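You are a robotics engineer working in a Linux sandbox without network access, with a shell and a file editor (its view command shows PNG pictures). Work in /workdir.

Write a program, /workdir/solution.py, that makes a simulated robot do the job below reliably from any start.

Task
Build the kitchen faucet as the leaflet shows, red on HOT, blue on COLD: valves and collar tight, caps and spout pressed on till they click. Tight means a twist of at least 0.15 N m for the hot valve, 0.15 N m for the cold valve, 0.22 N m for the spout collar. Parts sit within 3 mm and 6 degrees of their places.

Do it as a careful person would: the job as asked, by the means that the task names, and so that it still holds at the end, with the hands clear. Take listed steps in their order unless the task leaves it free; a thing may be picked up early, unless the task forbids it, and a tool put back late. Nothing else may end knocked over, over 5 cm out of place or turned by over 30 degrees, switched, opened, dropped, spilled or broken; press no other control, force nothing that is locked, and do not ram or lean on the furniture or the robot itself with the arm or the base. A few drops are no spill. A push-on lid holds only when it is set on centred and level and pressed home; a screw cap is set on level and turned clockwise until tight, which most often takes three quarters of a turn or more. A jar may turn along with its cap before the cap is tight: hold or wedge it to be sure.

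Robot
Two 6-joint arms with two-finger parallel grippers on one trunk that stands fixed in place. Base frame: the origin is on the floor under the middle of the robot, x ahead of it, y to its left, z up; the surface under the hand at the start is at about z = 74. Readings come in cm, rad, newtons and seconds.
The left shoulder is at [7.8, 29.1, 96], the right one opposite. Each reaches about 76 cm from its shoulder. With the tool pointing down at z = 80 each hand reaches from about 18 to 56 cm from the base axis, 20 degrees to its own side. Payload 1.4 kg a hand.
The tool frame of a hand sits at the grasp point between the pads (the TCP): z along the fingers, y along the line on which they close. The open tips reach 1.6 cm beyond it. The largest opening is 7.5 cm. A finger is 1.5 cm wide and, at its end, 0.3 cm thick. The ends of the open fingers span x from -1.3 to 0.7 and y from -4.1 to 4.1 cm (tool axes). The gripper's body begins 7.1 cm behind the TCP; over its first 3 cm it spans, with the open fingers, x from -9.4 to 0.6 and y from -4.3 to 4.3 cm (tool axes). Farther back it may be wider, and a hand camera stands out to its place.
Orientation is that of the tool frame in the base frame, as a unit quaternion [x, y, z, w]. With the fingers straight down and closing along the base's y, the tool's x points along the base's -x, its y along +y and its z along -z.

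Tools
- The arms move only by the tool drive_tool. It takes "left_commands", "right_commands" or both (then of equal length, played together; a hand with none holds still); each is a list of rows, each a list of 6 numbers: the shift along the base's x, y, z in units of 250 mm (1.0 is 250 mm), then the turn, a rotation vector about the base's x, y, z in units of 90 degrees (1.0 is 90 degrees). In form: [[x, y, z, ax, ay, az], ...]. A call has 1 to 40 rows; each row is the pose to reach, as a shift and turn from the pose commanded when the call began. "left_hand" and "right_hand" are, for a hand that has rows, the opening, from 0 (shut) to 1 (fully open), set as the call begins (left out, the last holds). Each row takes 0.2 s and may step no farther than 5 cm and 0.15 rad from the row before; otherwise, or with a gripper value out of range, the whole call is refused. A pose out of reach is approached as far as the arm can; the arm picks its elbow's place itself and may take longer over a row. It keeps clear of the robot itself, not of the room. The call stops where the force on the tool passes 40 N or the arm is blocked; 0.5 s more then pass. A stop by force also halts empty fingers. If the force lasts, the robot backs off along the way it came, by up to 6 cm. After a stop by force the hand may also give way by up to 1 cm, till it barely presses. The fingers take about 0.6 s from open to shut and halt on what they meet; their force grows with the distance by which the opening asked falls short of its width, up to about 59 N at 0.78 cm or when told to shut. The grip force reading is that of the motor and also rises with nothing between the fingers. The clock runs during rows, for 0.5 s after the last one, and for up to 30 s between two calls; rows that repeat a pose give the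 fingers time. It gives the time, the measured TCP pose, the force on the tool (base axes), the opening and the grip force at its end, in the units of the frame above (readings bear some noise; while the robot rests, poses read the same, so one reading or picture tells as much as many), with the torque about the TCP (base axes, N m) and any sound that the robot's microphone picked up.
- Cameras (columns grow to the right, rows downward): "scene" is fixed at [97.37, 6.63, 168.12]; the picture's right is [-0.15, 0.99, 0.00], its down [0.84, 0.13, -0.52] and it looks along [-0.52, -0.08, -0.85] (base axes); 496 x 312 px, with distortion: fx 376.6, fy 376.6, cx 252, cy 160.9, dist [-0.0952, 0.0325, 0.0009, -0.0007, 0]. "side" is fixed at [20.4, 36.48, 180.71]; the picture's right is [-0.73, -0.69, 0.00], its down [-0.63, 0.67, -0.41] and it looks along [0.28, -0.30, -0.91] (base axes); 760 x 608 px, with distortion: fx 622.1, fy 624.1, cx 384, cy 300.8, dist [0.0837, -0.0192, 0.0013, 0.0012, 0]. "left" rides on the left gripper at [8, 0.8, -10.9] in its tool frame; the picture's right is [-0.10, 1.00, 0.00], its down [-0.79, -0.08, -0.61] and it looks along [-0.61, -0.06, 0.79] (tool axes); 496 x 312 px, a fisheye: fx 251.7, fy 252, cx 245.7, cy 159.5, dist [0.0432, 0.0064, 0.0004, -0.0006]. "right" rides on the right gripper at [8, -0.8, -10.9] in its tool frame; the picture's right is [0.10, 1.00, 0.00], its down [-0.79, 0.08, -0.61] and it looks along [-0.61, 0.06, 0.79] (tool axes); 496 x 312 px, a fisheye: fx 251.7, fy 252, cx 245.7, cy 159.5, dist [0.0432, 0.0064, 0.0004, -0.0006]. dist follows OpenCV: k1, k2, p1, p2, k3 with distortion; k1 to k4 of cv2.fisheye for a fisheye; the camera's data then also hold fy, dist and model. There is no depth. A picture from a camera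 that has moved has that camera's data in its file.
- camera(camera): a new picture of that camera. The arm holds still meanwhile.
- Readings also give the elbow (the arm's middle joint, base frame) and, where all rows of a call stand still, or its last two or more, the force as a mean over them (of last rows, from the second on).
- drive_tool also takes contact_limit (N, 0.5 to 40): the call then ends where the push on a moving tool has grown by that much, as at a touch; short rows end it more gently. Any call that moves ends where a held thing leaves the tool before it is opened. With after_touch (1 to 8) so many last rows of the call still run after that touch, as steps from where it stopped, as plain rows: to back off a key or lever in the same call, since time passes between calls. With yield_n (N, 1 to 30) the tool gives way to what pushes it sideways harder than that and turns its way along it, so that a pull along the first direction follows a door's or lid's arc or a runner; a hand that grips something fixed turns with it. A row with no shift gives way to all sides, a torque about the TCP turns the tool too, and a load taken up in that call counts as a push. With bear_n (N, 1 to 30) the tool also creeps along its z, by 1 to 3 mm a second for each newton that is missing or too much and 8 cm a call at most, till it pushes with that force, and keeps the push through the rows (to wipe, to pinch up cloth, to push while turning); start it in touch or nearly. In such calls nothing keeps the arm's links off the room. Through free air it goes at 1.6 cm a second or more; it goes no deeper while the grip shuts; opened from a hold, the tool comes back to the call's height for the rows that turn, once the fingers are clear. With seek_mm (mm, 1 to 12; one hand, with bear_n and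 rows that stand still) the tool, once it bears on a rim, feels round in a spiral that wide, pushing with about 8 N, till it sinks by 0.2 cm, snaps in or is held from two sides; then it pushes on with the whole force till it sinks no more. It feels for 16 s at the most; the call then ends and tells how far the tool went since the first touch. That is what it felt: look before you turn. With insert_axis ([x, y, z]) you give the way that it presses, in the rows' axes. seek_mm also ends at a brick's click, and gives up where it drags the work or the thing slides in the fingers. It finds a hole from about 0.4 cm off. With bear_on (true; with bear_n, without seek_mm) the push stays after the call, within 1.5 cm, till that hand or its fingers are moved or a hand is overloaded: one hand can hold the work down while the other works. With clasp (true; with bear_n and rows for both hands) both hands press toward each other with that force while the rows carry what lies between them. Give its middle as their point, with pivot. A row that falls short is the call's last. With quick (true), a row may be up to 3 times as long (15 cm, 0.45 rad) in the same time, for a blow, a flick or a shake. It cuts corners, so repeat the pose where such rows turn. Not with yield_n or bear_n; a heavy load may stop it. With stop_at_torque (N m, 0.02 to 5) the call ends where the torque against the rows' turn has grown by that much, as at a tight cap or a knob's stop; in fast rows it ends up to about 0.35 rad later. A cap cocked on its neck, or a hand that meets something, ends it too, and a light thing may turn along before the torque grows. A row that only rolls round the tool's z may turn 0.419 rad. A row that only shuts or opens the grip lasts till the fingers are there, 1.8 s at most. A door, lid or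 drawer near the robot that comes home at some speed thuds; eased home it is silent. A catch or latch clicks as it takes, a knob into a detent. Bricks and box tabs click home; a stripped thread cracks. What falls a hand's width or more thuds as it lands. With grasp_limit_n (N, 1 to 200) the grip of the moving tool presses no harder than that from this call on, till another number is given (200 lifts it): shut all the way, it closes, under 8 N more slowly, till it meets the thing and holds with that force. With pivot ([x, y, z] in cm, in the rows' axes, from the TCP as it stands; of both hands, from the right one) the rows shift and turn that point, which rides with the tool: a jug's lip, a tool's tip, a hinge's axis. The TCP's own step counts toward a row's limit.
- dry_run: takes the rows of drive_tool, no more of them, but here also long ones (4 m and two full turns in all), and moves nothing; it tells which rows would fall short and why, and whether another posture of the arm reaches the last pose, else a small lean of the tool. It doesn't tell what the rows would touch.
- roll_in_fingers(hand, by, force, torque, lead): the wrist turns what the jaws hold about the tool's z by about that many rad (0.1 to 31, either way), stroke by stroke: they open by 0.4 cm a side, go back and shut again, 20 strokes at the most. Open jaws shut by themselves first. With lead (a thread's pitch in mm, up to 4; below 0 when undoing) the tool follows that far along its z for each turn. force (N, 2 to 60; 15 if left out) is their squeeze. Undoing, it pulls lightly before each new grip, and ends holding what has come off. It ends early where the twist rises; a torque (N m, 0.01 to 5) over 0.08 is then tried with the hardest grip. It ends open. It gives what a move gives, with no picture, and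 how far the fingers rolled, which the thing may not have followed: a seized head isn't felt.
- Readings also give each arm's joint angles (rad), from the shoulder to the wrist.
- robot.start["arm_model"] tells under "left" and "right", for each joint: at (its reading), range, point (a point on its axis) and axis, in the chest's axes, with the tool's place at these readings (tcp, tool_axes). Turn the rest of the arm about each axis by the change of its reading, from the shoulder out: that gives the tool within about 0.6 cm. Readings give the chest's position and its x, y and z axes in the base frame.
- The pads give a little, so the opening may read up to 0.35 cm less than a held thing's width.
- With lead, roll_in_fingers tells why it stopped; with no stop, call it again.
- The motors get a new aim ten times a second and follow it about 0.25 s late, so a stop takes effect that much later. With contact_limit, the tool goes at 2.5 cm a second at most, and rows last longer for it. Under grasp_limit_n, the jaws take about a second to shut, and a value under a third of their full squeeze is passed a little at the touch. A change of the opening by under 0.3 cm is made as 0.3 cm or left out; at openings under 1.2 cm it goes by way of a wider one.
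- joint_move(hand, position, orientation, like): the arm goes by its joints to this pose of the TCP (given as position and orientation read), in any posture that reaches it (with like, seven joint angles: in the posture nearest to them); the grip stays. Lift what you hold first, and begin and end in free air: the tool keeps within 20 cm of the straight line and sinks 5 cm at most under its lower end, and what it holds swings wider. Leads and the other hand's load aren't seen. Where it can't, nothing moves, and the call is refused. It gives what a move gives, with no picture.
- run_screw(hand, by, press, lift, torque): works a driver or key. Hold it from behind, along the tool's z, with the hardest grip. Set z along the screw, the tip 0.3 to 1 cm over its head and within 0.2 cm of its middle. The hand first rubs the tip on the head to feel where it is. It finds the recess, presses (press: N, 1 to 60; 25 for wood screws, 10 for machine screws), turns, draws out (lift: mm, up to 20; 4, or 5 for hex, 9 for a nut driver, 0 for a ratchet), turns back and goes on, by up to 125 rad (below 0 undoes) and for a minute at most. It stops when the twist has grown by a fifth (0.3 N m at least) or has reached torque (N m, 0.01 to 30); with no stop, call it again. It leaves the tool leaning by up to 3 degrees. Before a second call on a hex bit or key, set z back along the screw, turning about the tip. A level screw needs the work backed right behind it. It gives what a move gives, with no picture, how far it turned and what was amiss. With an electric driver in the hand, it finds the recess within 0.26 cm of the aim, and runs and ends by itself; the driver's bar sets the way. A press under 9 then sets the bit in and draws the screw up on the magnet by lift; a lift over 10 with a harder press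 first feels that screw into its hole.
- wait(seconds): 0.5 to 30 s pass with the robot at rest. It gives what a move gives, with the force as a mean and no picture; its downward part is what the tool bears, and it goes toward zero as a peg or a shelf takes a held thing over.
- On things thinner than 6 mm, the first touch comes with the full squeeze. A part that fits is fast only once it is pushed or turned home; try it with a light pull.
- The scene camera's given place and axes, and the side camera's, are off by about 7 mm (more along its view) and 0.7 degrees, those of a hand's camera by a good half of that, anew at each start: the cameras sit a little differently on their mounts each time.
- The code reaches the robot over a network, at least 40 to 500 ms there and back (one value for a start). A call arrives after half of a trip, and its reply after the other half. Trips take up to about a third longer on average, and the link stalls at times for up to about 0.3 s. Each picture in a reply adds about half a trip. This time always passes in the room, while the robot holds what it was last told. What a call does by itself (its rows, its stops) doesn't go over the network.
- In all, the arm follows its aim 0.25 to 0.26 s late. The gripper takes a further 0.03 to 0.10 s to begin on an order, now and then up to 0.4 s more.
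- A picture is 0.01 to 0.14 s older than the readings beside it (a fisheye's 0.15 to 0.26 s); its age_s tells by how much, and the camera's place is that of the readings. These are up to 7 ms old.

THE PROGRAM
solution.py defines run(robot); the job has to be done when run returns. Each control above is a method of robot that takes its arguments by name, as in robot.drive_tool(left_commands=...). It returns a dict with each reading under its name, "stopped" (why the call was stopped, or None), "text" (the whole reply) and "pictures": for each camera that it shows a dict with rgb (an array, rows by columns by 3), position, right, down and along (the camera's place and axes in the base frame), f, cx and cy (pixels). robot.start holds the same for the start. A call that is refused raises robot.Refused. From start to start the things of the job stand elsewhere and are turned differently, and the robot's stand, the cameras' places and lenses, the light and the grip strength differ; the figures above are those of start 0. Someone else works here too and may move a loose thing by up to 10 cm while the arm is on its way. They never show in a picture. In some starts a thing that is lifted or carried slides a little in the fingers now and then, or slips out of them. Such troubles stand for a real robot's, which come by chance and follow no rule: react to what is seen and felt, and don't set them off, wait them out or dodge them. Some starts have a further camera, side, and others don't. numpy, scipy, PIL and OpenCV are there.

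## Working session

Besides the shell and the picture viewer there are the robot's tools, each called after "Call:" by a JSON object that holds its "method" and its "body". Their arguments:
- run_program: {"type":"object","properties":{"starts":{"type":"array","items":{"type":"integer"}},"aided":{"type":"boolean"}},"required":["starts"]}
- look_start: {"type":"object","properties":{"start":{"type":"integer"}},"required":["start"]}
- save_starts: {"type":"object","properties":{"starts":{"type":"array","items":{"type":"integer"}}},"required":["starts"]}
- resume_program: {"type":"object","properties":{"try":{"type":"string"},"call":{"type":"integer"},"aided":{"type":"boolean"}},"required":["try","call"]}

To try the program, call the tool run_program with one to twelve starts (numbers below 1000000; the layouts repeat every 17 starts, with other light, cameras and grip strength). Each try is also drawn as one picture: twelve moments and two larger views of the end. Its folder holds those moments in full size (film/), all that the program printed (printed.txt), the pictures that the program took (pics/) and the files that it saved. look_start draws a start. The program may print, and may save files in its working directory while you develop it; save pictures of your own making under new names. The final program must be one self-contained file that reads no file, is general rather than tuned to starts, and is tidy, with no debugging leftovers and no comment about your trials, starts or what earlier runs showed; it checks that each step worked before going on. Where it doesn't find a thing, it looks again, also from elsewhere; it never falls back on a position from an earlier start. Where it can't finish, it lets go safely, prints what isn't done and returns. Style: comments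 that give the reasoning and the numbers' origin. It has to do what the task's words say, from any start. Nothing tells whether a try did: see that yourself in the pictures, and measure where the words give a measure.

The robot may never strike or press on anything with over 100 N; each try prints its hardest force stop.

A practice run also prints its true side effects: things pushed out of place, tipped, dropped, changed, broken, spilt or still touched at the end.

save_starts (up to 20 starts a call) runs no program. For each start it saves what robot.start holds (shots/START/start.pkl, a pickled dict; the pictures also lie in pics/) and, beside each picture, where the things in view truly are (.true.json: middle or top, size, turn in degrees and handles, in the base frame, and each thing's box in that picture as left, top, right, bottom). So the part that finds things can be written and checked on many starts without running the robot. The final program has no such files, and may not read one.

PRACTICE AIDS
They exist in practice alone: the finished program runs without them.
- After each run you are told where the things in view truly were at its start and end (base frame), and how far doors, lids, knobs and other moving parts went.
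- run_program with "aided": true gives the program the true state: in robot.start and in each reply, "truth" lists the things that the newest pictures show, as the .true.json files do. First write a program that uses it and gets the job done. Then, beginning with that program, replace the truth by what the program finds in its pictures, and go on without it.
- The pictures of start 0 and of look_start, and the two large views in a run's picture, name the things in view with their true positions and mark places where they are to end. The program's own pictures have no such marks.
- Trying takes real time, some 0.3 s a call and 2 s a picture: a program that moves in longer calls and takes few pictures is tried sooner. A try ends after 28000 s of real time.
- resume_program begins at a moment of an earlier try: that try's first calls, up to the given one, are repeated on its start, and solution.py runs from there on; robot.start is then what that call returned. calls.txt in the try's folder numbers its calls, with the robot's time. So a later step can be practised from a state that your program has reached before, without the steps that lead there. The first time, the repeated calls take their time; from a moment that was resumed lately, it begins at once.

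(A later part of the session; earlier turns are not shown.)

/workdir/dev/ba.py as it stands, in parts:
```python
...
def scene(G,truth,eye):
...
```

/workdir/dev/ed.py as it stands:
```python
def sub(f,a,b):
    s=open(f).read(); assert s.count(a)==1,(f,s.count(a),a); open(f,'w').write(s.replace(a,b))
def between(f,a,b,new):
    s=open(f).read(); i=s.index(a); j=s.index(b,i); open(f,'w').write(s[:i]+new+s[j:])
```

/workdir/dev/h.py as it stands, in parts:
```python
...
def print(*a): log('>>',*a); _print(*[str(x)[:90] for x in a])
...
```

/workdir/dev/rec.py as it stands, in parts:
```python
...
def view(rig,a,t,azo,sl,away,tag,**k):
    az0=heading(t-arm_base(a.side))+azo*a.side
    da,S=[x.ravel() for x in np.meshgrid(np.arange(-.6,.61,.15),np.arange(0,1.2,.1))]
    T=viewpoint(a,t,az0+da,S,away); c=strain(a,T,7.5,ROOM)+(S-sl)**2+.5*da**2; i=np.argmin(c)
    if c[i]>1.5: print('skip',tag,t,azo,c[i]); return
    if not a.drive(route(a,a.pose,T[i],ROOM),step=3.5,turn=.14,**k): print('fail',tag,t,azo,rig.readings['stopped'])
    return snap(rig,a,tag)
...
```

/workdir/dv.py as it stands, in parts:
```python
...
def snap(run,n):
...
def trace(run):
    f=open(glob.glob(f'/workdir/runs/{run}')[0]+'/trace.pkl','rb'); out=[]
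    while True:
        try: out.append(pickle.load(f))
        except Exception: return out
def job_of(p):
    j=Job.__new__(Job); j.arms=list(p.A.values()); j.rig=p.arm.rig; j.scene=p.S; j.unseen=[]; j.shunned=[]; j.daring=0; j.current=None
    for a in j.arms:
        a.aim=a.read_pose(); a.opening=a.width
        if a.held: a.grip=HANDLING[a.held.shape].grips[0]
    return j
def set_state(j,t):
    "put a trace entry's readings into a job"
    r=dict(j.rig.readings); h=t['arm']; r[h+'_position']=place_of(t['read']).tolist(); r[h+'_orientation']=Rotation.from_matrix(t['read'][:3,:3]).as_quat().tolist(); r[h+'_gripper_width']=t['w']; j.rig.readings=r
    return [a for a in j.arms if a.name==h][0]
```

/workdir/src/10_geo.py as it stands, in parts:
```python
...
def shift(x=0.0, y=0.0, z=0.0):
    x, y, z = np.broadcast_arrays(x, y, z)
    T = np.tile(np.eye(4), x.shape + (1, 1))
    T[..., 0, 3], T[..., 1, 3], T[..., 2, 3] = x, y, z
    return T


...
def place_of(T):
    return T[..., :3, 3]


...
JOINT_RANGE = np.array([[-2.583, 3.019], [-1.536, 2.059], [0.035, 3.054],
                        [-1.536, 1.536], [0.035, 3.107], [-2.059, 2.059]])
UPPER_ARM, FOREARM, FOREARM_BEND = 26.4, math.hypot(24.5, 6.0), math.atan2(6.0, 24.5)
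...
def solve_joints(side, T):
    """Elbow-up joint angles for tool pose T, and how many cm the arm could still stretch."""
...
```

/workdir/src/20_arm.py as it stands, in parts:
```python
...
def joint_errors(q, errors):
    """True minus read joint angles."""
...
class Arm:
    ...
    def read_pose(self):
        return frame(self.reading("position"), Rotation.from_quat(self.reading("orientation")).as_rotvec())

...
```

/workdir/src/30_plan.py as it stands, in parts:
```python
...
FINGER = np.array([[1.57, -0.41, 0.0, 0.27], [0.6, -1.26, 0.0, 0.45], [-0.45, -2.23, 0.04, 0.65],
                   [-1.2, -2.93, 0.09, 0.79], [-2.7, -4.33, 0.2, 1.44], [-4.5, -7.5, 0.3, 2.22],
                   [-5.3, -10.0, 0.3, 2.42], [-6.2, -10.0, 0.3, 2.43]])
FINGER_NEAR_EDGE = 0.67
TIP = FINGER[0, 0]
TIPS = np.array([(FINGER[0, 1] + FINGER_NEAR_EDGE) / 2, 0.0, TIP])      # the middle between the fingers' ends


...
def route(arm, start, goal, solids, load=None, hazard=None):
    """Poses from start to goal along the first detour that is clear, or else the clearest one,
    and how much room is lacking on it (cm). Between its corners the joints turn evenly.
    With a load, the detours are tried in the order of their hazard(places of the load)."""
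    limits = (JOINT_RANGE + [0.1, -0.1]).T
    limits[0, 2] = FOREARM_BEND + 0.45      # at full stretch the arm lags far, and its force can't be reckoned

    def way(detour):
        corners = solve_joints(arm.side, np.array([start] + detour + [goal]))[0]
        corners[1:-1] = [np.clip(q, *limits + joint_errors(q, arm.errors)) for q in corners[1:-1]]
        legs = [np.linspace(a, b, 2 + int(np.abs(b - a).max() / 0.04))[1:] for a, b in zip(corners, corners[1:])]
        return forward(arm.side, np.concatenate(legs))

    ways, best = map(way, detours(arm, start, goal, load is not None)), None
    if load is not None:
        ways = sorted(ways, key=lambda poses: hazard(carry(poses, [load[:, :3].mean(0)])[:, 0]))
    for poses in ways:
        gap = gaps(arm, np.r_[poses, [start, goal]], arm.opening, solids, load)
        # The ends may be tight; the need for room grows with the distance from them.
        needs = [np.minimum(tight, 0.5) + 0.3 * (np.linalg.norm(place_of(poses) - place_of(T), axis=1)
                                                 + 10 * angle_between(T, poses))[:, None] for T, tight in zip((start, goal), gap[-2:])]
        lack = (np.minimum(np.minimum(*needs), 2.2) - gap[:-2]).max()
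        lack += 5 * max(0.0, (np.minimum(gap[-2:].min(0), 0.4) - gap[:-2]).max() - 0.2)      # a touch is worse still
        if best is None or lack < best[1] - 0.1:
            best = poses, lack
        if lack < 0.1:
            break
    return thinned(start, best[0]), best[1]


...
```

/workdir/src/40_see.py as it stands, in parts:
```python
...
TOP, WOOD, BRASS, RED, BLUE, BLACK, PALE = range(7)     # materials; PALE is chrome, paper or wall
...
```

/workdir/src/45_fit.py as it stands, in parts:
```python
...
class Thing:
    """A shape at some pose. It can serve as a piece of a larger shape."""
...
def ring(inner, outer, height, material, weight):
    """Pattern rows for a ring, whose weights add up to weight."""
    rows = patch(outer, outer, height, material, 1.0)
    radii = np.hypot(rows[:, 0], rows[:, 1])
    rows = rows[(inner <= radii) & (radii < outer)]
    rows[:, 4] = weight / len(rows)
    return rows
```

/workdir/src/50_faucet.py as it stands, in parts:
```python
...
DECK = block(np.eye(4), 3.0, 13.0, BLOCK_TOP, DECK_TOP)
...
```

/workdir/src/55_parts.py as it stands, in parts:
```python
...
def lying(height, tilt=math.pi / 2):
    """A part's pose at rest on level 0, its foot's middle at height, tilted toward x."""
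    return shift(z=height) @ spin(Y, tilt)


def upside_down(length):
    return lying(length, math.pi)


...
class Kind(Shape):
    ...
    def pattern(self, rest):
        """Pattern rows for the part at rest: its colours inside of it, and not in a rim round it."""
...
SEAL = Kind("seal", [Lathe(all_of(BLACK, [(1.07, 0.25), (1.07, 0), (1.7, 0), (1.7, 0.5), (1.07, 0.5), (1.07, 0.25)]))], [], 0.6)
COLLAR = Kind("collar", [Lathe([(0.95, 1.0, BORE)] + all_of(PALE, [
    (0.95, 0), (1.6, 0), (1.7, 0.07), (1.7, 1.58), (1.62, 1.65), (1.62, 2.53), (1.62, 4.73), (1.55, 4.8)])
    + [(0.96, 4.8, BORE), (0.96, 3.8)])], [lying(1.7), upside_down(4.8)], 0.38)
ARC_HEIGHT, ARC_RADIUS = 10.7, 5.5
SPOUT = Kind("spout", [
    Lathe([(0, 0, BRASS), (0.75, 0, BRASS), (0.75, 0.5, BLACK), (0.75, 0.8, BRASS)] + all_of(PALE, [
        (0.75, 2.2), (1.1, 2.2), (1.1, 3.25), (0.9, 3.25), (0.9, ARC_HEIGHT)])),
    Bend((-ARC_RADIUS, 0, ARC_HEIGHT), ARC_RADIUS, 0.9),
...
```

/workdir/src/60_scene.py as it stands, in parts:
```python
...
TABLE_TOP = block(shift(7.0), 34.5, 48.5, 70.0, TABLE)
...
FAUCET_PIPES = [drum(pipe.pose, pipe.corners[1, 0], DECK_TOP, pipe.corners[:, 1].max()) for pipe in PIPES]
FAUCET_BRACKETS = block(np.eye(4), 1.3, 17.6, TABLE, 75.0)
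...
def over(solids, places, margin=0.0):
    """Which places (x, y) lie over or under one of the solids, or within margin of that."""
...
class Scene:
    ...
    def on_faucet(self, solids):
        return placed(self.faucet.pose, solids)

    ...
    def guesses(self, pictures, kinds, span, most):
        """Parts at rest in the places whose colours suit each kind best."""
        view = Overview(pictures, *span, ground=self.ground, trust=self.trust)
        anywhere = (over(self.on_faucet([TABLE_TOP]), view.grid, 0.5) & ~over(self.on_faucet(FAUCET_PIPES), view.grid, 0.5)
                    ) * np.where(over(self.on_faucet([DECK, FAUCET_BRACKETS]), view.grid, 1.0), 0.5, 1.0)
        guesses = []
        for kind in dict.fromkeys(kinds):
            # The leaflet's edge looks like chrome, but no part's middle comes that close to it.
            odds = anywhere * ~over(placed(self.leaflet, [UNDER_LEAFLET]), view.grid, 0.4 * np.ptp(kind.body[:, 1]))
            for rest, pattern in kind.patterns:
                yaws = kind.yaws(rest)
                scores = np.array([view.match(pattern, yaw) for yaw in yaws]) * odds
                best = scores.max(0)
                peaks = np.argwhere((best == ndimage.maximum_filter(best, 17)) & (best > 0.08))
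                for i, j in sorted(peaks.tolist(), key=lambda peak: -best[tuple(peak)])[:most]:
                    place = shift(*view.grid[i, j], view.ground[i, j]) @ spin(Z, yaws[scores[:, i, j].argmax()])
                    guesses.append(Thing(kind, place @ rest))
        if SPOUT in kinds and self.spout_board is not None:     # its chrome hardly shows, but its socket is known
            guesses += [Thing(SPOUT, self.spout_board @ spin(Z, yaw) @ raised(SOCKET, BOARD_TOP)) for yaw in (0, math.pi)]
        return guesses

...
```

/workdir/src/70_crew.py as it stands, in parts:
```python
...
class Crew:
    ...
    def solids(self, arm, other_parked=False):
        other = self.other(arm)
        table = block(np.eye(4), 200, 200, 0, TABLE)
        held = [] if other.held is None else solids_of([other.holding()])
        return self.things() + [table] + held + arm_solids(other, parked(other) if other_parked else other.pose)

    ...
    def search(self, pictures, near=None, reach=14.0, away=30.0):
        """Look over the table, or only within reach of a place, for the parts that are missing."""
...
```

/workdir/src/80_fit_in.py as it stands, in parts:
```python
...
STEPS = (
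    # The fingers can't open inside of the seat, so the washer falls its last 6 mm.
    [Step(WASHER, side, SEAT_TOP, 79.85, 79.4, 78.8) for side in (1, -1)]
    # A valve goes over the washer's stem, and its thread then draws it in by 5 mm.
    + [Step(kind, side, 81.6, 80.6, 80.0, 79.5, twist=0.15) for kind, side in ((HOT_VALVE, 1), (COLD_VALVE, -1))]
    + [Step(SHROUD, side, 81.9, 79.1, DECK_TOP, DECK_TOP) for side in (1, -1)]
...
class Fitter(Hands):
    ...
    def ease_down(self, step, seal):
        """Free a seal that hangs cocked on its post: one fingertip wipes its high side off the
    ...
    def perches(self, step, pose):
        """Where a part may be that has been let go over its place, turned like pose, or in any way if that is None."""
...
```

```bash
cd /workdir; python3 - <<'E'
exec(open('dev/ed.py').read())
sub('src/30_plan.py','''    limits = (JOINT_RANGE + [0.1, -0.1]).T
    limits[0, 2] = FOREARM_BEND + 0.45      # at full stretch the arm lags far, and its force can't be reckoned

    def way(detour):
        corners = solve_joints(arm.side, np.array([start] + detour + [goal]))[0]
        corners[1:-1] = [np.clip(q, *limits + joint_errors(q, arm.errors)) for q in corners[1:-1]]
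''','''    ends, limits = solve_joints(arm.side, np.array([start, goal]))[0], (JOINT_RANGE + [0.1, -0.1]).T
    limits[0, 2] = FOREARM_BEND + 0.45      # at full stretch the arm lags far, and its force can't be reckoned

    def within_limits(q):
        low, high = limits + joint_errors(q, arm.errors)
        low, high = np.minimum(low, ends.min(0)), np.maximum(high, ends.max(0))
        # Shoulder and wrist make up for a further bend of the elbow, so that the hand only draws in.
        return np.clip(q + max(low[2] - q[2], 0.0) * np.array([0, -0.5, 1, -0.5, 0, 0]), low, high)

    def way(detour):
        corners = [ends[0], *map(within_limits, solve_joints(arm.side, np.array(detour))[0]), ends[1]]
''')
sub('src/30_plan.py','''TIPS = np.array([(FINGER[0, 1] + FINGER_NEAR_EDGE) / 2, 0.0, TIP])      # the middle between the fingers' ends
''','''TIPS = np.array([(FINGER[0, 1] + FINGER_NEAR_EDGE) / 2, 0.0, TIP])      # the middle between the fingers' ends
''')
E
grep -n "TIPS" src/*.py; cat src/80_fit_in.py
```

```text
src/30_plan.py:55:TIPS = np.array([(FINGER[0, 1] + FINGER_NEAR_EDGE) / 2, 0.0, TIP])      # the middle between the fingers' ends


# ------------------------------------------------------------------ the leaflet's steps

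class Step:
    """One step of the leaflet. The heights are those of the part's foot: where it first can meet
    what it goes onto, below which it is surely on, where it is let go, and where it ends. side
    is 1 for HOT, -1 for COLD. A part that clicks takes a push (N); one that screws, a twist (N m)."""

    def __init__(self, kind, side, entry, inside, release, seated, push=0.0, twist=0.0):
        self.kind, self.side, self.push, self.twist = kind, side, push, twist
        self.entry, self.inside, self.release, self.seated = entry, inside, release, seated
        self.rests_at = release if twist else seated      # once it is let go
        self.name = {1: "hot ", 0: "", -1: "cold "}[side] + kind.name.split()[-1]
        # The handles have to stand square and the spout to face the front; the others may have any turn.
        self.period = kind.period if kind in (HANDLE, SPOUT) else 0.0


STEPS = (
    # The fingers can't open inside of the seat, so the washer falls its last 6 mm.
    [Step(WASHER, side, SEAT_TOP, 79.85, 79.4, 78.8) for side in (1, -1)]
    # A valve goes over the washer's stem, and its thread then draws it in by 5 mm.
    + [Step(kind, side, 81.6, 80.6, 80.0, 79.5, twist=0.15) for kind, side in ((HOT_VALVE, 1), (COLD_VALVE, -1))]
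    + [Step(SHROUD, side, 81.9, 79.1, DECK_TOP, DECK_TOP) for side in (1, -1)]
    + [Step(HANDLE, side, 86.2, 84.1, 83.6, 83.6) for side in (1, -1)]
    + [Step(kind, side, 86.2, 85.75, 85.25, 85.25, push=16) for kind, side in ((HOT_CAP, 1), (COLD_CAP, -1))]
    # The finger in the seal doesn't pass over the post, so the seal is let go at its top.
    + [Step(SEAL, 0, POST_TOP + 0.2, 81.0, 80.8, DECK_TOP), Step(COLLAR, 0, POST_TOP, 79.9, 79.4, 78.9, twist=0.22),
       Step(SPOUT, 0, 83.7, 82.4, 81.5, 81.5, push=27)])


def next_try(misses):
    """Where to try a part next, off the measured middle of its place: the likeliest spot that no miss rules out."""
    spots = np.array([(x, y, 0) for x in np.arange(-10, 11) for y in np.arange(-10, 11)]) * 0.05
    odds = np.exp(-0.5 * (spots ** 2).sum(1) / 0.17 ** 2)
    for miss in misses:
        odds *= 1 - 0.9 * np.exp(-0.5 * ((spots - miss) ** 2).sum(1) / 0.1 ** 2)
    return spots[odds.argmax()]


class Fitter(Hands):
    """Puts held parts into their places, and screws them tight."""

    def goal(self, step, height):
        return self.scene.front() @ shift(0, step.side * SEAT_Y, height)

    def approach_height(self, step):
        """From this height of its foot on, a part is well clear of what stands in its place."""
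        tops = [solid.pose[2, 3] + solid.half[2] for solid in solids_of(self.scene.built)
                if over([solid], place_of(self.goal(step, 0))[None])[0]]
        return max(tops + [step.entry]) + 2.3

    def over_goal(self, arm, step, height):
        """The tool pose that has the held part in line with its place, its foot at this height."""
        return turned_like(self.goal(step, height), arm.holding().pose, step.period) @ arm.grip.offer @ inverse(arm.held.pose)

    def sideways(self, arm, step):
        """How far the held part's foot is off the axis of its place."""
        return (place_of(arm.holding().pose @ inverse(arm.grip.offer)) - place_of(self.goal(step, 0))) * [1, 1, 0]

    # -------------------------------------------------------------- measuring at the faucet

    def anchored(self, picture, step, others, whole=None):
        """The picture with its place taken from the faucet in it, which is surer than the arm's readings."""
        fit = Fit(whole or self.scene.whole(), picture, shift(*place_of(self.goal(step, step.entry))), spread_of(0.25, 0.01), others)
        if fit.support > 0.3 and fit.count > 40:
            picture.put(self.scene.faucet.pose @ inverse(fit.pose) @ picture.pose, 0.03)
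        return picture

    def post_watcher(self, arm, step, unlike=()):
        """Bring the other hand to where it sees the place of the arm's part from the side, if it can.

        A part swings about the line on which the fingers close, so it shows best along that."""
        watcher, put = self.other(arm), self.over_goal(arm, step, step.release)
        points = carry(self.goal(step, step.entry), [(x, y, z) for x in (-0.7, 0.7) for y in (-0.7, 0.7) for z in (0.1, 1.2)])
        azimuth = wrap(heading(put[:, 1]) - heading(points[0] - arm_base(watcher.side)), math.pi)
        hands = [arm.pose, put, raised(backed(put, HANDLING[step.kind].clear_way(inverse(arm.held.pose))), 0.6)]
        pose, cost = self.viewpoint_for(watcher, points, 1.0, 21.0, azimuth, unlike,
                                        hiding=[Fingers(arm.width, self.over_goal(arm, step, step.entry + 0.6))],
                                        solids=[solid for hand in hands for solid in arm_solids(arm, hand)])
        if cost < 12:
            with contextlib.suppress(Setback):
                self.go(watcher, pose, opening=FULL_OPENING)

    def measure(self, arm, step, may_have_slid=False, twice=False):
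        """See where the held part is: from its own hand and from the other, which may take two views."""
        pictures = [self.look(arm), self.look(self.other(arm))]
        if twice:
            self.post_watcher(arm, step, pictures[1:])
            pictures.append(self.look(self.other(arm)))
        held, fingers = arm.holding(), Fingers(arm.width, arm.pose)
        pictures = [self.anchored(picture, step, [held, fingers]) for picture in pictures]
        # The fingers fix it along their y; across that it may have slid or swung.
        pivot, others = arm.pose @ shift(*PAD), [self.scene.whole(), fingers]
        seen = held.located(pictures, spread_of((0.2, 0.15, 0.2), (0.012, 0.025, 0.02)), others, pivot)
        if may_have_slid:
            swing = 0.2 if step.kind.size > 1.4 else 0.04      # a cap is too small to show its lean
            for slide in [(0, 0, 0), (0, 0, 0.9), (0.8, 0, 0.4), (-0.8, 0, 0.4), (0, 0, -0.9)]:
                slid = Thing(step.kind, arm.pose @ shift(*slide) @ arm.held.pose).located(
                    pictures, spread_of((0.5, 0.15, 0.5), (0.03, swing, 0.1)), others, pivot)
                seen = slid if slid.support > 1.12 * seen.support else seen
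                if seen.support > 0.6 * step.kind.usual:
                    break
        if seen.support < 0.35 * step.kind.usual:
            raise Setback(f"the {step.kind.name} can't be made out in the hand")
        if step.kind is SPOUT:      # its own hand only sees the arc, which says little about the foot
            seen = Thing(SPIGOT, seen.pose).located(pictures[1:], spread_of(0.4, 0.02), others)
        arm.held = Thing(step.kind, inverse(arm.pose) @ seen.pose)
        return distance(place_of(seen.pose), place_of(held.pose)) + 3 * angle_between(seen.pose, turned_like(held.pose, seen.pose, step.period))

    # -------------------------------------------------------------- putting in

    def line_up(self, arm, step, twice):
        """Bring the held part to just over its place, measuring till that changes nothing much."""
        self.measure(arm, step, may_have_slid=True, twice=twice)
        for _ in range(3):
            self.insist(arm.drive([self.over_goal(arm, step, height) for height in (arm.holding().pose[2, 3], step.entry + 0.6)], step=0.8))
            if self.measure(arm, step, twice=twice) < 0.25:
                break

    def insert(self, arm, step, put):
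        """Lower the held part into its place, and press it home if it has to click."""
        self.go(arm, raised(put, self.approach_height(step) - step.release))
        self.post_watcher(arm, step)
        misses = []
        while len(misses) < 12:
            if len(misses) % 3 == 0:
                self.line_up(arm, step, twice=bool(misses) or step.kind is SPOUT)
            aim, clicks, entered = next_try(misses), self.rig.clicks, []
            arm.settle(shift(*aim) @ self.over_goal(arm, step, step.entry + 0.6))

            def steer():     # once it has entered, the part is guided by what it goes onto
                if arm.holding().pose[2, 3] < step.entry - 0.1:
                    return np.zeros(3)
                entered.append(self.sideways(arm, step))
                return aim - entered[-1]

            def clicked():
                return self.rig.clicks > clicks

            depth = arm.holding().pose[2, 3] - step.release + 0.7 * (step.kind is not WASHER)
            if step.kind is WASHER:
                depth = min(depth, lowest_tip(arm.side, arm.width, arm.pose) - SEAT_TOP - 0.3)
            freely = self.sink(arm, depth, 4.0, steer, clicked)
            if step.push and not clicked() and arm.holding().pose[2, 3] < step.inside + 0.35:
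                self.press(arm, step.push)
            if clicked() or arm.holding().pose[2, 3] < (step.entry - 0.2 if freely else step.inside):
                return
            misses.append(entered[-1] if entered else aim)
            self.relax(arm)
            self.insist(arm.nudge((step.entry + 0.7 - arm.holding().pose[2, 3]) * UP, step=0.5))
        self.insist(arm.nudge((self.approach_height(step) - step.entry) * UP, step=1.0))
        raise Setback(f"the {step.name} doesn't go in")

    def slip_on(self, arm):
        """Draw the seal's pinched side out over the post's edge, till its free side bears on the post."""
        outward = unit(arm.pose[:3, 1] * [1, 1, 0]) * np.sign(arm.grip.place[1, 3])
        self.relax(arm)
        arm.settle(shift(*(0.55 * outward + 0.1 * UP)) @ arm.pose, 0.1)

    def hangs_on_post(self, step, part):
        return step.kind is SEAL and part.shape is SEAL and distance(part.middle, place_of(self.goal(step, 79.6))) < 1.5

    def ease_down(self, step, seal):
        """Free a seal that hangs cocked on its post: one fingertip wipes its high side off the
        top, then both push it down, astride the post. Returns the arm that has done it."""
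        high, opening = -unit(seal.pose[:3, 2] * [1, 1, 0]), 2.4
        azimuths, tilts = np.meshgrid(np.radians(np.arange(-180, 180, 10)), np.arange(0, 0.8, 0.08))
        tools = self.goal(step, POST_TOP + 0.25) @ pointing(azimuths.ravel(), tilts.ravel()) @ shift(-0.55, 0, -TIP)
        costs = np.array([strain(arm, raised(tools, 1.0), opening, self.solids(arm, other_parked=True))
                          + strain(arm, np.array([raised(tools, -1.5), raised(tools, 4.0)]), opening, []).sum(0)
                          + 3 * tilts.ravel() ** 2 - 6 * (tools[:, :3, 1] @ high) ** 2 for arm in self.arms])
        which, k = np.unravel_index(costs.argmin(), costs.shape)
        arm, astride = self.arms[which], tools[k]
        # The wiping finger starts over the ring's hole, which lies the farther out the steeper it hangs.
        top = (carry(seal.pose, SEAL.middle) - place_of(self.goal(step, 0))) @ high + 1.385 * seal.pose[2, 2]
        start = astride @ shift(y=min(top - 2.7, -1.5) * np.sign(astride[:3, 1] @ high))
        self.park(self.other(arm))
        self.go(arm, raised(start, 3.0), opening=opening)
        self.approach(arm, start)
        if not self.approach(arm, astride):      # the ring gives no farther, so the finger steps over it
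            self.insist(arm.drive([shift(*-0.2 * high) @ arm.pose, raised(arm.pose, 1.2), raised(astride, 1.2)], step=0.6))
            arm.settle(raised(astride, 0.9))
        self.sink(arm, arm.pose[2, 3] - astride[2, 3] + 1.8, 8.0, lambda: (place_of(astride) - place_of(arm.pose)) * [1, 1, 0])
        self.insist(arm.drive([arm.pose, raised(astride, 1.0), raised(astride, 4.0)], step=1.0))
        arm.hold_still(1, opening=FULL_OPENING)
        return arm

    def perches(self, step, pose):
        """Where a part may be that has been let go over its place, turned like pose, or in any way if that is None."""
        if step.kind is SEAL:      # it may hang on the post's edge, leaning any way, a little or steeply
            return [self.goal(step, 80.0) @ spin(Z, yaw) @ shift(out) @ spin(Y, lean) @ shift(*-SEAL.middle)
                    for out, lean, count in ((0.1, 0.45, 6), (0.7, 0.95, 12)) for yaw in np.arange(count) * 2 * math.pi / count]
        if pose is not None:
            return [pose, raised(pose, step.entry - pose[2, 3])]
        return [self.goal(step, height) @ spin(Z, yaw) for height in (step.release, step.entry) for yaw in step.kind.yaws(np.eye(4))[::2]]

    def check(self, arm, step, pose=None):
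        """Look at the place of this step, over which the arm has just let go of a part at this pose,
        if one is given. Returns the part as it is seen, and whether it sits in its place."""
        goal = Thing(step.kind, self.goal(step, step.rests_at))
        goal.pose = turned_like(goal.pose, goal.pose if pose is None else pose, step.period)
        in_place, guesses = Thing(WASHER_STEM if step.kind is WASHER else step.kind, goal.pose), self.perches(step, pose)
        for close in (False, True)[pose is None:]:
            if close:
                self.unseen = solids_of([goal] + [Thing(step.kind, guess) for guess in guesses])
                pictures, others = self.try_looks(arm, [(goal.middle, 0.5, 17 + step.kind.size, {"azimuth": a}) for a in (-0.6, 0.6)]), []
                self.unseen = []
            else:
                pictures, others = [self.look(arm), self.look(self.other(arm))], [Fingers(arm.width, arm.pose)]
            pictures = [self.anchored(picture, step, others + [goal]) for picture in pictures]
            others = others + [self.scene.whole()]
            seated = in_place.located(pictures, spread_of(0.1, 0.03), others)
            astray = max((Thing(step.kind, guess).located(pictures, spread_of(0.4, 0.15), others) for guess in guesses),
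                         key=lambda part: part.support)
            seen = astray if astray.support > 1.2 * seated.support else seated
            seen.rating = seen.support / step.kind.usual
            # The task allows 3 mm and 6 degrees.
            askew = angle_between(seen.pose, turned_like(goal.pose, seen.pose, step.period))
            off = distance(place_of(seen.pose), place_of(goal.pose)) if step.kind is SPOUT else distance(seen.middle, goal.middle)
            if seen.rating > 0.5 and off < 0.35 and askew < (0.09 if step.kind is HANDLE else 0.2):
                return seen, True
        return seen, False

    def square_up(self, step, spout):
        """Swivel the spout till its outlet faces the front within 1.3 degrees, which is 2.5 mm there."""
        goal, grip = self.goal(step, step.seated), on_arc(0.8, 0)
        planner = Planner(SPOUT, self.scene, {}, [])
        self.scene.built.remove(spout)
        planner.solids = {arm: self.solids(arm, other_parked=True) for arm in self.arms}
        whole = self.scene.whole()
        self.scene.built.append(spout)
        ways = [(cost + 2 * (tilt - 0.15) ** 2, arm, tool) for arm in self.arms
                for tilt, cost, tool in zip(TILTS, *planner.reaches(arm, grip, goal, np.abs(TILTS - 0.4) < 0.5))]
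        cost, arm, tool = min(ways, key=lambda way: way[0])
        held, aim = inverse(goal) @ tool, 0.0
        for tried in range(5):
            # From above, the line of its arc shows against the faucet's edges.
            pictures = []
            for _ in range(2):
                pictures += self.try_looks(arm, [(carry(goal, (-4, 0, 6)), 0.1, 27.0, {"unlike": pictures})])
            seen = Thing(SPOUT, spout.pose).located([self.anchored(picture, step, [], whole) for picture in pictures],
                                                    spread_of(0.15, (0.01, 0.01, 0.05)), [whole], goal @ shift(z=15))
            askew = heading((inverse(goal) @ seen.pose)[:, 0])
            spout.pose = goal @ spin(Z, askew)
            if abs(askew) < 0.022 or tried == 4 or cost > 10 or seen.support < 0.5 * SPOUT.usual:
                return
            aim -= 0.7 * askew * (tried > 0)      # what is left after a turn is the arm's own error
            self.go(arm, backed(spout.pose @ held, 5.0), opening=grip.opening)
            if self.approach(arm, spout.pose @ held):
                arm.hold_still(1, opening=0.0)
                arm.settle(goal @ spin(Z, aim) @ held)
            self.let_go(arm, grip.opening, 5.0)

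    # -------------------------------------------------------------- screwing

    def strokes(self, centre, opening):
        """The arm, the tool's tilt, and the first azimuth and the sweep of the longest stroke that is clear."""
        best = (-np.inf,)
        azimuths, tilts = np.radians(np.arange(-180, 181, 10)), np.arange(0.1, 0.95, 0.08)
        for arm in self.arms:
            tools = centre @ pointing(azimuths[None], tilts[:, None] + 0 * azimuths) @ shift(*-PAD)
            costs = (strain(arm, tools, opening, self.solids(arm, other_parked=True))
                     + strain(arm, raised(tools, -0.4), opening, []) + strain(arm, raised(tools, 7), opening, []))
            for (k, tilt), sixths in itertools.product(enumerate(tilts), (1, 2, 3)):
                worst = np.lib.stride_tricks.sliding_window_view(costs[k], 6 * sixths + 1).max(1)
                worth = 0.6 * sixths - worst.min() - 3 * (tilt - 0.26) ** 2
                if worth > best[0]:
                    best = worth, arm, tilt, azimuths[worst.argmin() + 6 * sixths], sixths * math.pi / 3
        if best[0] < -10:
            raise Setback("there is no room for the hand to turn")
        return best[1:]

    def screw(self, step, part):
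        """Turn the part clockwise, stroke by stroke, till it takes well over the twist that is asked."""
        height, width = (81.8, 2.9) if step.kind is not COLLAR else (82.4, 3.3)
        centre, opening = self.goal(step, height), width + 1.5
        arm, tilt, first, sweep = self.strokes(centre, opening)

        def tools(start, end, press=0.0):
            azimuths = np.linspace(start, end, 2 + int(abs(end - start) / 0.11))[1:]
            return raised(centre, -press) @ pointing(azimuths, tilt) @ shift(*-PAD)

        def azimuth():
            return first + wrap(heading((inverse(centre) @ arm.pose)[:, 1]) - math.pi / 2 - first + sweep / 2) - sweep / 2

        self.park(self.other(arm))
        start = tools(first, first)[-1]
        self.go(arm, raised(start, 7.0), opening=opening)
        turned, idle, tight = 0.0, [], False
        there = self.approach(arm, start)
        while there and not tight and turned < 5 * 2 * math.pi:        # three turns are usual
            arm.hold_still(1, opening=0.0)
            there = width - 0.7 < arm.width < width + 0.4
            for _ in range(12 * there):
                # The thread only takes under a light push, which the soft joints give for 3.5 mm.
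                if arm.drive(tools(azimuth(), first - sweep, 0.35), stop_at_torque=0.35):
                    idle.append(arm.reading("ft_torque")[2])
                    break
                tight = self.holds_twist(arm, centre, np.median(idle or [0.1]) + step.twist + 0.2)
                if tight or azimuth() < first - sweep + 0.05:
                    break
            turned += first - azimuth()
            part.pose = self.goal(step, step.seated if tight else step.release) @ spin(Z, azimuth() + math.pi / 2)
            self.relax(arm)
            arm.hold_still(1, opening=opening)
            if there and not tight:
                self.insist(arm.drive(tools(azimuth(), first), turn=0.14))
                arm.settle(start, 0.12)
        self.insist(arm.nudge(7.0 * UP))
        if not tight:
            raise Setback(f"the {step.name} doesn't get tight")

    def holds_twist(self, arm, centre, twist):
        """Turn on by small steps; tells whether the twist then rises to this and stays."""
        twists = []
        for _ in range(8):
            self.insist(arm.drive(centre @ spin(Z, -0.04) @ inverse(centre) @ arm.to_true(arm.aim), rest=3))
            twists.append(arm.reading("ft_torque")[2])
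            if len(twists) > 1 and min(twists[-2:]) > twist:
                return True
            if len(twists) > 2 and twists[-1] < twists[-3] + 0.1 and twists[-1] < twist:
                break
        return False
```

```bash
cd /workdir; python3 - <<'E'
exec(open('dev/ed.py').read())
sub('src/30_plan.py','''TIPS = np.array([(FINGER[0, 1] + FINGER_NEAR_EDGE) / 2, 0.0, TIP])      # the middle between the fingers' ends
''','')
sub('src/55_parts.py','''[lying(1.7), upside_down(4.8)], 0.38)
''','''[lying(1.7), upside_down(4.8)], 0.38)
# On end, its side mirrors whatever it stands on, but its rim stays pale.
COLLAR.patterns.append((COLLAR.rests[0], np.concatenate([
    ring(1.05, 1.65, 4.8, PALE, 1.0), ring(2.0, 3.0, 4.8, PALE, -0.7), ring(0, 0.8, 4.8, PALE, -0.3)])))
''')
sub('src/60_scene.py','''        anywhere = (over(self.on_faucet([TABLE_TOP]), view.grid, 0.5) & ~over(self.on_faucet(FAUCET_PIPES), view.grid, 0.5)
                    ) * np.where(over(self.on_faucet([DECK, FAUCET_BRACKETS]), view.grid, 1.0), 0.5, 1.0)
''','''        table = self.on_faucet([TABLE_TOP])
        anywhere = over(table, view.grid, 0.5) & ~over(self.on_faucet(FAUCET_PIPES), view.grid, 0.5)
        # The faucet's metal and the table's edges suit many a pattern.
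        anywhere = anywhere * np.where(over(self.on_faucet([DECK, FAUCET_BRACKETS]), view.grid, 1.0) | ~over(table, view.grid, -1.0), 0.5, 1.0)
''')
E
grep -rn TIPS dev/*.py dv.py | head; cat > /tmp/a.py <<'E'
from dv import *
p=snap('030_start51',40); j=job_of(p); T=trace('030_start51')
t=[t for t in T if t['n']<=158][-1]; a=set_state(j,t); print(t['n'],t['arm'],t['ctx'],place_of(a.pose))
for x in j.arms: x.held=None; x.aim=x.read_pose()
def go(arm,goal,**k):
    poses,lack=route(arm,arm.pose,goal,j.solids(arm)); print('go',arm.name,place_of(goal),'lack',round(lack,2),'minz',poses[:,2,3].min().round(1))
j.go=go; j.look=lambda arm:None
near=np.array([45.25,23.39,77]); j.scene.lost=[Thing(COLLAR,shift(*near))]
j.scene.find_boards=lambda *a:None; j.scene.find_parts=lambda *a:None
j.search([],near=near,reach=13)
E
python3 - < /tmp/a.py; grep -n "ease_down\|no clear" runs/030_start52/log.txt | head
```

```text
158 left  [46.26 23.46 90.83]
go left [44.1  25.06 88.8 ] lack -1.65 minz 88.8
go left [48.04 21.05 88.8 ] lack -1.62 minz 88.8
go left [44.02 21.05 88.8 ] lack -1.47 minz 88.8
go left [50.58 25.2  89.74] lack -1.37 minz 89.7
go left [40.09 25.06 88.8 ] lack -1.16 minz 88.8
go left [47.96 17.05 88.8 ] lack -0.93 minz 88.8
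go left [48.18 29.07 88.8 ] lack -1.38 minz 88.8
go left [39.92 17.05 88.8 ] lack -0.8 minz 88.8
go left [50.64 29.08 89.74] lack -1.08 minz 89.7
go left [40.18 29.07 88.8 ] lack -0.98 minz 88.8
go left [50.5  17.44 88.74] lack -0.9 minz 88.7
go left [43.87 13.06 88.8 ] lack -0.8 minz 88.8
go left [44.26 33.1  88.8 ] lack -0.8 minz 88.8
go left [53.04 21.55 89.51] lack -0.8 minz 89.5
go left [35.98 21.05 88.8 ] lack -0.8 minz 88.8
go left [49.03 14.07 91.56] lack -0.8 minz 90.7
go left [50.72 32.97 89.74] lack -0.8 minz 89.7
go left [36.18 29.07 88.8 ] lack -0.8 minz 88.8
14:[148 209s]    ease_down SETBACK no clear way was found
15:[148 209s] >> Setback: no clear way was found
25:[224 314s]    ease_down SETBACK no clear way was found
26:[224 314s] >> Setback: no clear way was found
29:[230 324s]    ease_down SETBACK no clear way was found
30:[230 324s] >> Setback: no clear way was found
33:[236 333s]    ease_down SETBACK no clear way was found
34:[236 333s] >> Setback: no clear way was found
37:[242 343s]    ease_down SETBACK no clear way was found
38:[242 343s] >> Setback: no clear way was found
```

```bash
cd /workdir; cat dev/par.sh; cat dev/t6.py; (sh dev/par.sh p5 17 2>&1 | tail -30)
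```

```text
(OMP_NUM_THREADS=1 python3 - "range(0,${2:-12},2)" < dev/$1.py > /tmp/a.txt 2>&1 &  OMP_NUM_THREADS=1 python3 - "range(1,${2:-12},2)" < dev/$1.py > /tmp/b.txt 2>&1; wait); cat /tmp/a.txt /tmp/b.txt
from dv import *
FXY=pickle.load(open('v/ref.pkl','rb'))[0]
for i in eval(sys.argv[1]):
    A,P=load(f'018_start{i}'); P=[p for p in P if p.tag!='narrow']; TT=truths(P); t0=time.time(); S,mis=calib(A,P); t1=time.time()
    S.find_fixtures(P); S.find_parts(P,S.table_span()); L=S.loose; t2=time.time()
    def report():
        G=shift(*FXY[i])@inverse(S.faucet.pose); line=''
        for t in TT:
            if t['name'] not in KN: continue
            c=[q for q in L if q.shape is KN[t['name']]]; q=min(c,key=lambda q:distance(carry(G,q.middle),t['centre'])) if c else None
            d=distance(carry(G,q.middle),t['centre']) if q else 99; dt=np.degrees(math.acos(np.clip(q.pose[2,2],-1,1)))-t['tilt'] if q else 0
            line+=f"{KN[t['name']].name[:6]} "+(f"{q.rating:.2f}/{d:.1f}"+(f'/T{dt:.0f}' if abs(dt)>6 else '') if d<2 else 'MISSING')+' '
        print('  ',line,len(L))
    print(i,len(mis),np.median(mis).round(1),'t',round(t1-t0),round(t2-t1)); report()
0 (53.5, 0) 15 [ 0.08 13.16 17.33 -0.51  0.07  0.04  9.57 19.53 -0.46  0.19]  hot valve [5.8, 2.4] hot handle [6.6, 1.0]
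2 (38.5, -5) 18 [ 0.07 13.16 16.22 -0.41  0.15  0.05 10.76 15.72 -0.26  0.25]  hot valve [8.8, 2.2, 0.0] collar [3.5, 1.8, 0.0]
4 (43.5, 5) 16 [ 0.07 12.24 14.75 -0.39  0.06  0.03  9.51 14.69 -0.42  0.16] 
6 (53.5, 5) 15 [ 0.12 13.32 17.6  -0.41  0.07  0.05  9.27 17.8  -0.13  0.15]  cold valve [5.1, 0.1]
8 (38.5, 5) 16 [ 0.08 13.76 18.06 -0.35  0.06  0.05 10.64 18.19 -0.38  0.22]  hot handle [6.9, 0.7]
10 (48.5, 5) 15 [ 0.06 12.16 15.87 -0.44  0.06  0.03  9.77 15.4  -0.37  0.14] 
12 (53.5, 5) 15 [ 0.11 13.44 15.73 -0.36  0.07  0.07 10.36 16.8  -0.34  0.2 ]  cold valve [6.0, 0.5]
14 (43.5, 0) 17 [ 0.08 11.63 16.41 -0.34  0.06  0.05  9.8  16.53 -0.27  0.18]  cold valve [4.3, 1.9, 0.0]
16 (53.5, 5) 14 [ 0.1  12.5  16.   -0.48  0.06  0.05  9.95 16.86 -0.33  0.16] 
1 (48.5, 0) 14 [ 0.09 13.96 17.43 -0.6   0.07  0.04  9.94 17.   -0.25  0.2 ] 
3 (43.5, -5) 16 [ 0.08 12.91 16.75 -0.27  0.15  0.06 10.83 16.81 -0.22  0.24]  cold valve [7.3, 2.7, 0.0]
5 (53.5, -5) 17 [ 0.08 12.31 17.41 -0.41  0.08  0.04  9.3  17.18 -0.26  0.14] 
7 (43.5, -5) 17 [ 0.07 11.22 14.65 -0.37  0.05  0.04  9.14 14.71 -0.28  0.14] 
9 (53.5, 5) 18 [ 0.1  12.06 17.78 -0.45  0.06  0.06 10.13 17.78 -0.4   0.17]  hot valve [4.0, 1.8, 0.0]
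11 (53.5, 0) 15 [ 0.08 11.99 15.2  -0.38  0.06  0.04  9.2  15.67 -0.33  0.15]  cold valve [6.4, 0.2]
13 (53.5, -5) 16 [ 0.12 12.22 15.31 -0.46  0.06  0.06  9.47 15.62 -0.24  0.18]  hot valve [5.2, 2.0] cold valve [4.7, 1.7, 0.0]
15 (43.5, 0) 15 [ 0.08 13.75 17.8  -0.5   0.07  0.04 10.43 17.93 -0.25  0.2 ] 
```

```bash
cd /workdir; cut -c1-260 runs/030_start52/log.txt | head -40; cat > /tmp/a.py <<'E'
from dv import *
p=snap('030_start52',65); j=job_of(p); T=trace('030_start52')
for x in j.arms: x.held=None; x.aim=x.read_pose()
class Done(Exception): pass
def go(arm,goal,**k):
    if 'opening' in k: pass
    poses,lack=route(arm,arm.pose,goal,j.solids(arm,other_parked=True)); print('go',arm.name,place_of(goal),'lack',round(lack,2),'minz',poses[:,2,3].min().round(1))
    raise Done
j.go=go; j.park=lambda a:None
step=[s for s in STEPS if s.kind is SEAL][0]
for pose in j.perches(step,None)[::2]:
    try: j.ease_down(step,Thing(SEAL,pose))
    except Done: pass
E
python3 - < /tmp/a.py
```

```text
[87 105s] survey 28 faucet [0.46 2.48] True missing [] cpu 31
[87 105s] loose [('hot valve', 1.23), ('seal', 1.22), ('cold cap', 1.15), ('handle', 1.14), ('cold valve', 1.06), ('spout', 1.05), ('hot cap', 1.05), ('washer', 1.02), ('washer', 0.94), ('shroud', 0.91), ('handle', 0.76), ('shroud', 0.75), ('collar', 0.56)]
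[87 105s]    next_move seal right grip 0 cost 0.8 tilt 15>18 from [ 53.38 -14.36  74.05] rest None
[87 105s] STEP seal
[87 105s]    next_move seal right grip 0 cost 0.8 tilt 15>18 from [ 53.38 -14.36  74.05] rest None
[94 143s]    inspect pic 30 1.25 0.77/99 0.77/115 moved [-0.04 -0.03  0.08] err [-0.02 -0.06 -0.07] tilt 0/0 true [52.1, -17.0, 74.2] yaw 128.0
[94 143s]    next_move seal right grip 0 cost 0.7 tilt 15>18 from [ 53.35 -14.4   74.13] rest None
[105 155s]    sink 1.20 2.5 74.71/0 74.56/0 74.43/0 74.14/1 74.06/0 73.99/3 73.94/9 
[108 159s]    take pic 31 0.78/115 0.76/102 0.75/121 width 0.76 force 53.1 hold [0.44 1.39 1.66]
[114 169s]    measure pic 33 d 0.28 off [0.08 0.01] z 83.42 hold [0.2  1.36 1.57] ['0.63/110 0.43/57', '0.68/111 0.49/60'] err [0.1  0.09 0.21] tilt 10/9 true [48.2, 0.0, 83.4] yaw -169.0
[119 173s]    measure pic 35 d 0.15 off [-0.01  0.06] z 81.51 hold [0.11 1.45 1.61] ['0.66/108 0.49/58'] err [0.02 0.14 0.11] tilt 10/9 true [48.2, 0.0, 81.6] yaw -169.0
[127 180s]    sink 1.34 4.0 81.44/0 81.27/1 81.17/0 80.96/0 80.73/0 80.51/1 80.49/3 80.43/6 foot [-0.25  0.1 ]
[147 202s]    check pic 39 False rating 1.08 0.72/81 0.63/112 off [ 0.24 -0.05  1.65] err [-0.04  0.01  0.1 ] tilt 42/40 true [48.9, -0.1, 80.1] yaw -165.0
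[148 209s]    ease_down SETBACK no clear way was found
[148 209s] >> Setback: no clear way was found
[173 237s]    search pic 47 for ['seal'] near [49.19  2.45 80.83] {'reach': np.float64(11.652271164185825)} found [] truth [('spout seal', [48.9, -0.1, 80.1], 40)]
[173 237s] STEP seal
[180 251s]    check pic 49 BLIND False rating 0.78 0.32/109 0.63/107 off [ 1.12 -0.03  1.93] err [0.86 0.02 0.36] tilt 46/40 true [48.9, -0.1, 80.1] yaw -165.0
[180 251s]    next_move seal left grip 3 cost 3.4 tilt 23>45 from [50.22  2.45 80.46] rest (array([27.48, -9.05, 74.  ]), np.True_)
[189 268s]    inspect SETBACK the seal isn't where it was
[189 268s] >> Setback: the seal isn't where it was
[217 300s]    search pic 61 for ['seal'] near [50.22  2.45 80.46] {'reach': np.float64(11.652271164185825)} found [] truth [('spout seal', [48.9, -0.1, 80.1], 40)]
[217 300s] STEP seal
[224 314s]    check pic 63 BLIND False rating 0.68 0.36/107 0.50/75 off [ 0.95 -0.03  0.87] err [ 0.7  -0.01 -0.72] tilt 55/40 true [48.9, -0.1, 80.1] yaw -165.0
[224 314s]    ease_down SETBACK no clear way was found
[224 314s] >> Setback: no clear way was found
[224 314s] STEP seal
[230 324s]    check pic 65 BLIND False rating 0.64 0.42/113 0.36/105 off [ 0.11 -0.08  1.46] err [-0.18 -0.   -0.07] tilt 32/40 true [48.9, -0.1, 80.1] yaw -165.0
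[230 324s]    ease_down SETBACK no clear way was found
[230 324s] >> Setback: no clear way was found
[230 324s] STEP seal
[236 333s]    check pic 67 BLIND False rating 0.67 0.37/107 0.48/75 off [ 1.02 -0.04  0.81] err [ 0.77 -0.02 -0.78] tilt 55/40 true [48.9, -0.1, 80.1] yaw -165.0
[236 333s]    ease_down SETBACK no clear way was found
[236 333s] >> Setback: no clear way was found
[236 333s] STEP seal
[242 343s]    check pic 69 BLIND False rating 0.68 0.32/107 0.53/99 off [ 0.79 -0.06  1.23] err [ 0.52 -0.03 -0.33] tilt 46/40 true [48.9, -0.1, 80.1] yaw -165.0
[242 343s]    ease_down SETBACK no clear way was found
[242 343s] >> Setback: no clear way was found
[242 343s] STEP seal
[248 352s]    check pic 71 BLIND False rating 0.66 0.35/109 0.48/76 off [ 0.9  -0.04  0.92] err [ 0.66 -0.01 -0.66] tilt 55/40 true [48.9, -0.1, 80.1] yaw -165.0
go left [50.51  2.52 85.51] lack -0.8 minz 85.5
go left [47.66  3.49 85.42] lack -0.8 minz 85.4
go left [48.27  1.08 85.51] lack -1.62 minz 85.5
go left [51.55  2.57 85.51] lack -0.8 minz 85.5
go left [50.18  4.77 85.51] lack -1.24 minz 85.5
go left [47.1   4.36 85.42] lack -0.8 minz 85.4
go left [46.37  2.33 85.51] lack -0.8 minz 85.5
go left [47.8   0.16 85.51] lack -1.5 minz 85.5
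go left [49.9  -0.   85.42] lack -0.8 minz 85.4
```

```bash
cd /workdir; sh dev/par.sh t6
```

```text
0 23 0.7 t 5 18
   washer 1.07/0.2 shroud 0.84/0.2 handle 0.93/0.3 washer 0.95/0.4 shroud 0.96/0.3 handle 1.00/0.1 seal 1.19/0.2 hot va 1.10/0.2 hot ca 1.10/0.1 cold v 0.93/0.2 cold c 1.01/0.1 collar 0.85/0.4 spout 1.06/0.6  13
2 24 0.5 t 5 20
   washer 1.02/0.1 shroud 0.99/0.3 handle 1.26/0.1 washer 1.12/0.1 shroud 1.17/0.1 handle 0.98/0.4 seal 1.02/0.1 hot va 0.97/0.4 hot ca 0.97/0.2 cold v 1.00/0.1 cold c 1.01/0.2 collar 0.90/0.2 spout 1.00/0.2  13
4 24 0.6 t 5 20
   washer 0.82/0.1 shroud 0.85/0.3 handle 1.01/0.1 washer MISSING shroud 1.19/0.2 handle 0.98/0.1 seal 1.15/0.1 hot va 0.93/0.2 hot ca 0.99/0.1 cold v 0.99/0.2 cold c 0.90/0.1 collar 1.03/0.1 spout 1.08/0.1  12
6 21 0.6 t 5 20
   washer 0.94/0.1 shroud 0.83/0.2 handle 0.97/0.1 washer 1.11/0.3 shroud 1.01/0.3 handle 0.97/0.2 seal 1.01/0.5 hot va 1.17/0.2 hot ca 0.90/0.3 cold v 1.03/0.1 cold c 0.95/0.2 collar 0.89/0.2 spout 1.09/0.2  13
8 24 0.6 t 5 20
   washer 0.90/0.2 shroud 0.82/0.5 handle 0.64/0.2 washer 0.83/0.3 shroud 1.11/0.2 handle 1.09/0.1 seal 1.19/0.1 hot va 0.91/0.2 hot ca 1.06/0.1 cold v 0.91/0.3 cold c 0.69/0.5 collar MISSING spout 1.00/0.3  13
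10 24 0.6 t 5 21
   washer 0.84/0.7 shroud 1.02/0.3 handle 1.23/0.2 washer 0.88/0.3 shroud 1.10/0.2 handle 0.90/0.2 seal 1.00/0.8 hot va 0.92/0.2 hot ca 1.08/0.1 cold v 1.06/0.1 cold c 0.99/0.6 collar 1.01/0.1 spout 1.03/0.2  13
1 19 0.5 t 5 18
   washer 0.86/0.3 shroud 0.95/0.4 handle 0.97/0.3 washer 1.09/0.2 shroud 0.84/0.4 handle 1.18/0.2 seal 1.07/0.1 hot va 1.20/0.1 hot ca 1.00/0.2 cold v MISSING cold c 0.65/0.1 collar 0.76/0.4 spout 1.02/0.2  12
3 25 0.6 t 5 19
   washer 0.78/0.3 shroud 1.23/0.1 handle 0.91/0.1 washer 0.98/0.1 shroud 0.91/0.2 handle 1.11/0.1 seal 0.98/0.0 hot va 0.84/0.5 hot ca 0.93/0.2 cold v 0.67/0.4 cold c 0.96/0.1 collar 0.95/0.3 spout 0.88/0.1  13
5 16 0.7 t 4 17
   washer 1.01/0.3 shroud 1.09/0.3 handle 0.99/0.6 washer 1.06/0.1 shroud 0.89/0.2 handle 0.91/0.2 seal 0.77/0.1 hot va 1.14/0.1 hot ca 0.78/0.3 cold v 0.98/0.4 cold c 0.63/0.1 collar 0.83/0.2 spout 0.87/0.6  13
7 25 0.6 t 5 21
   washer 0.99/0.3 shroud 1.27/0.2 handle 1.38/0.1 washer 1.07/0.3 shroud 0.84/0.1 handle 0.99/0.3 seal 1.23/0.4 hot va 1.13/0.3 hot ca 1.02/0.4 cold v 1.00/0.4 cold c 1.02/0.3 collar 0.87/0.0 spout 0.88/0.2  13
9 16 0.7 t 5 18
   washer 1.14/0.1 shroud 1.26/0.2 handle 1.34/0.2 washer 0.74/0.4 shroud 1.02/0.1 handle MISSING seal 1.27/0.3 hot va 1.13/0.2 hot ca 0.99/0.1 cold v 0.77/0.3 cold c 1.08/0.2 collar MISSING spout 0.92/0.2  12
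11 23 0.6 t 5 20
   washer 1.08/0.1 shroud 1.09/0.3 handle 0.92/0.5 washer 0.73/0.1 shroud 1.10/0.1 handle 0.95/0.2 seal 0.69/1.1/T-12 hot va 1.06/0.4 hot ca 1.11/0.3 cold v 0.90/0.5 cold c 0.89/0.2 collar 1.13/0.3 spout 0.87/0.2  13
```

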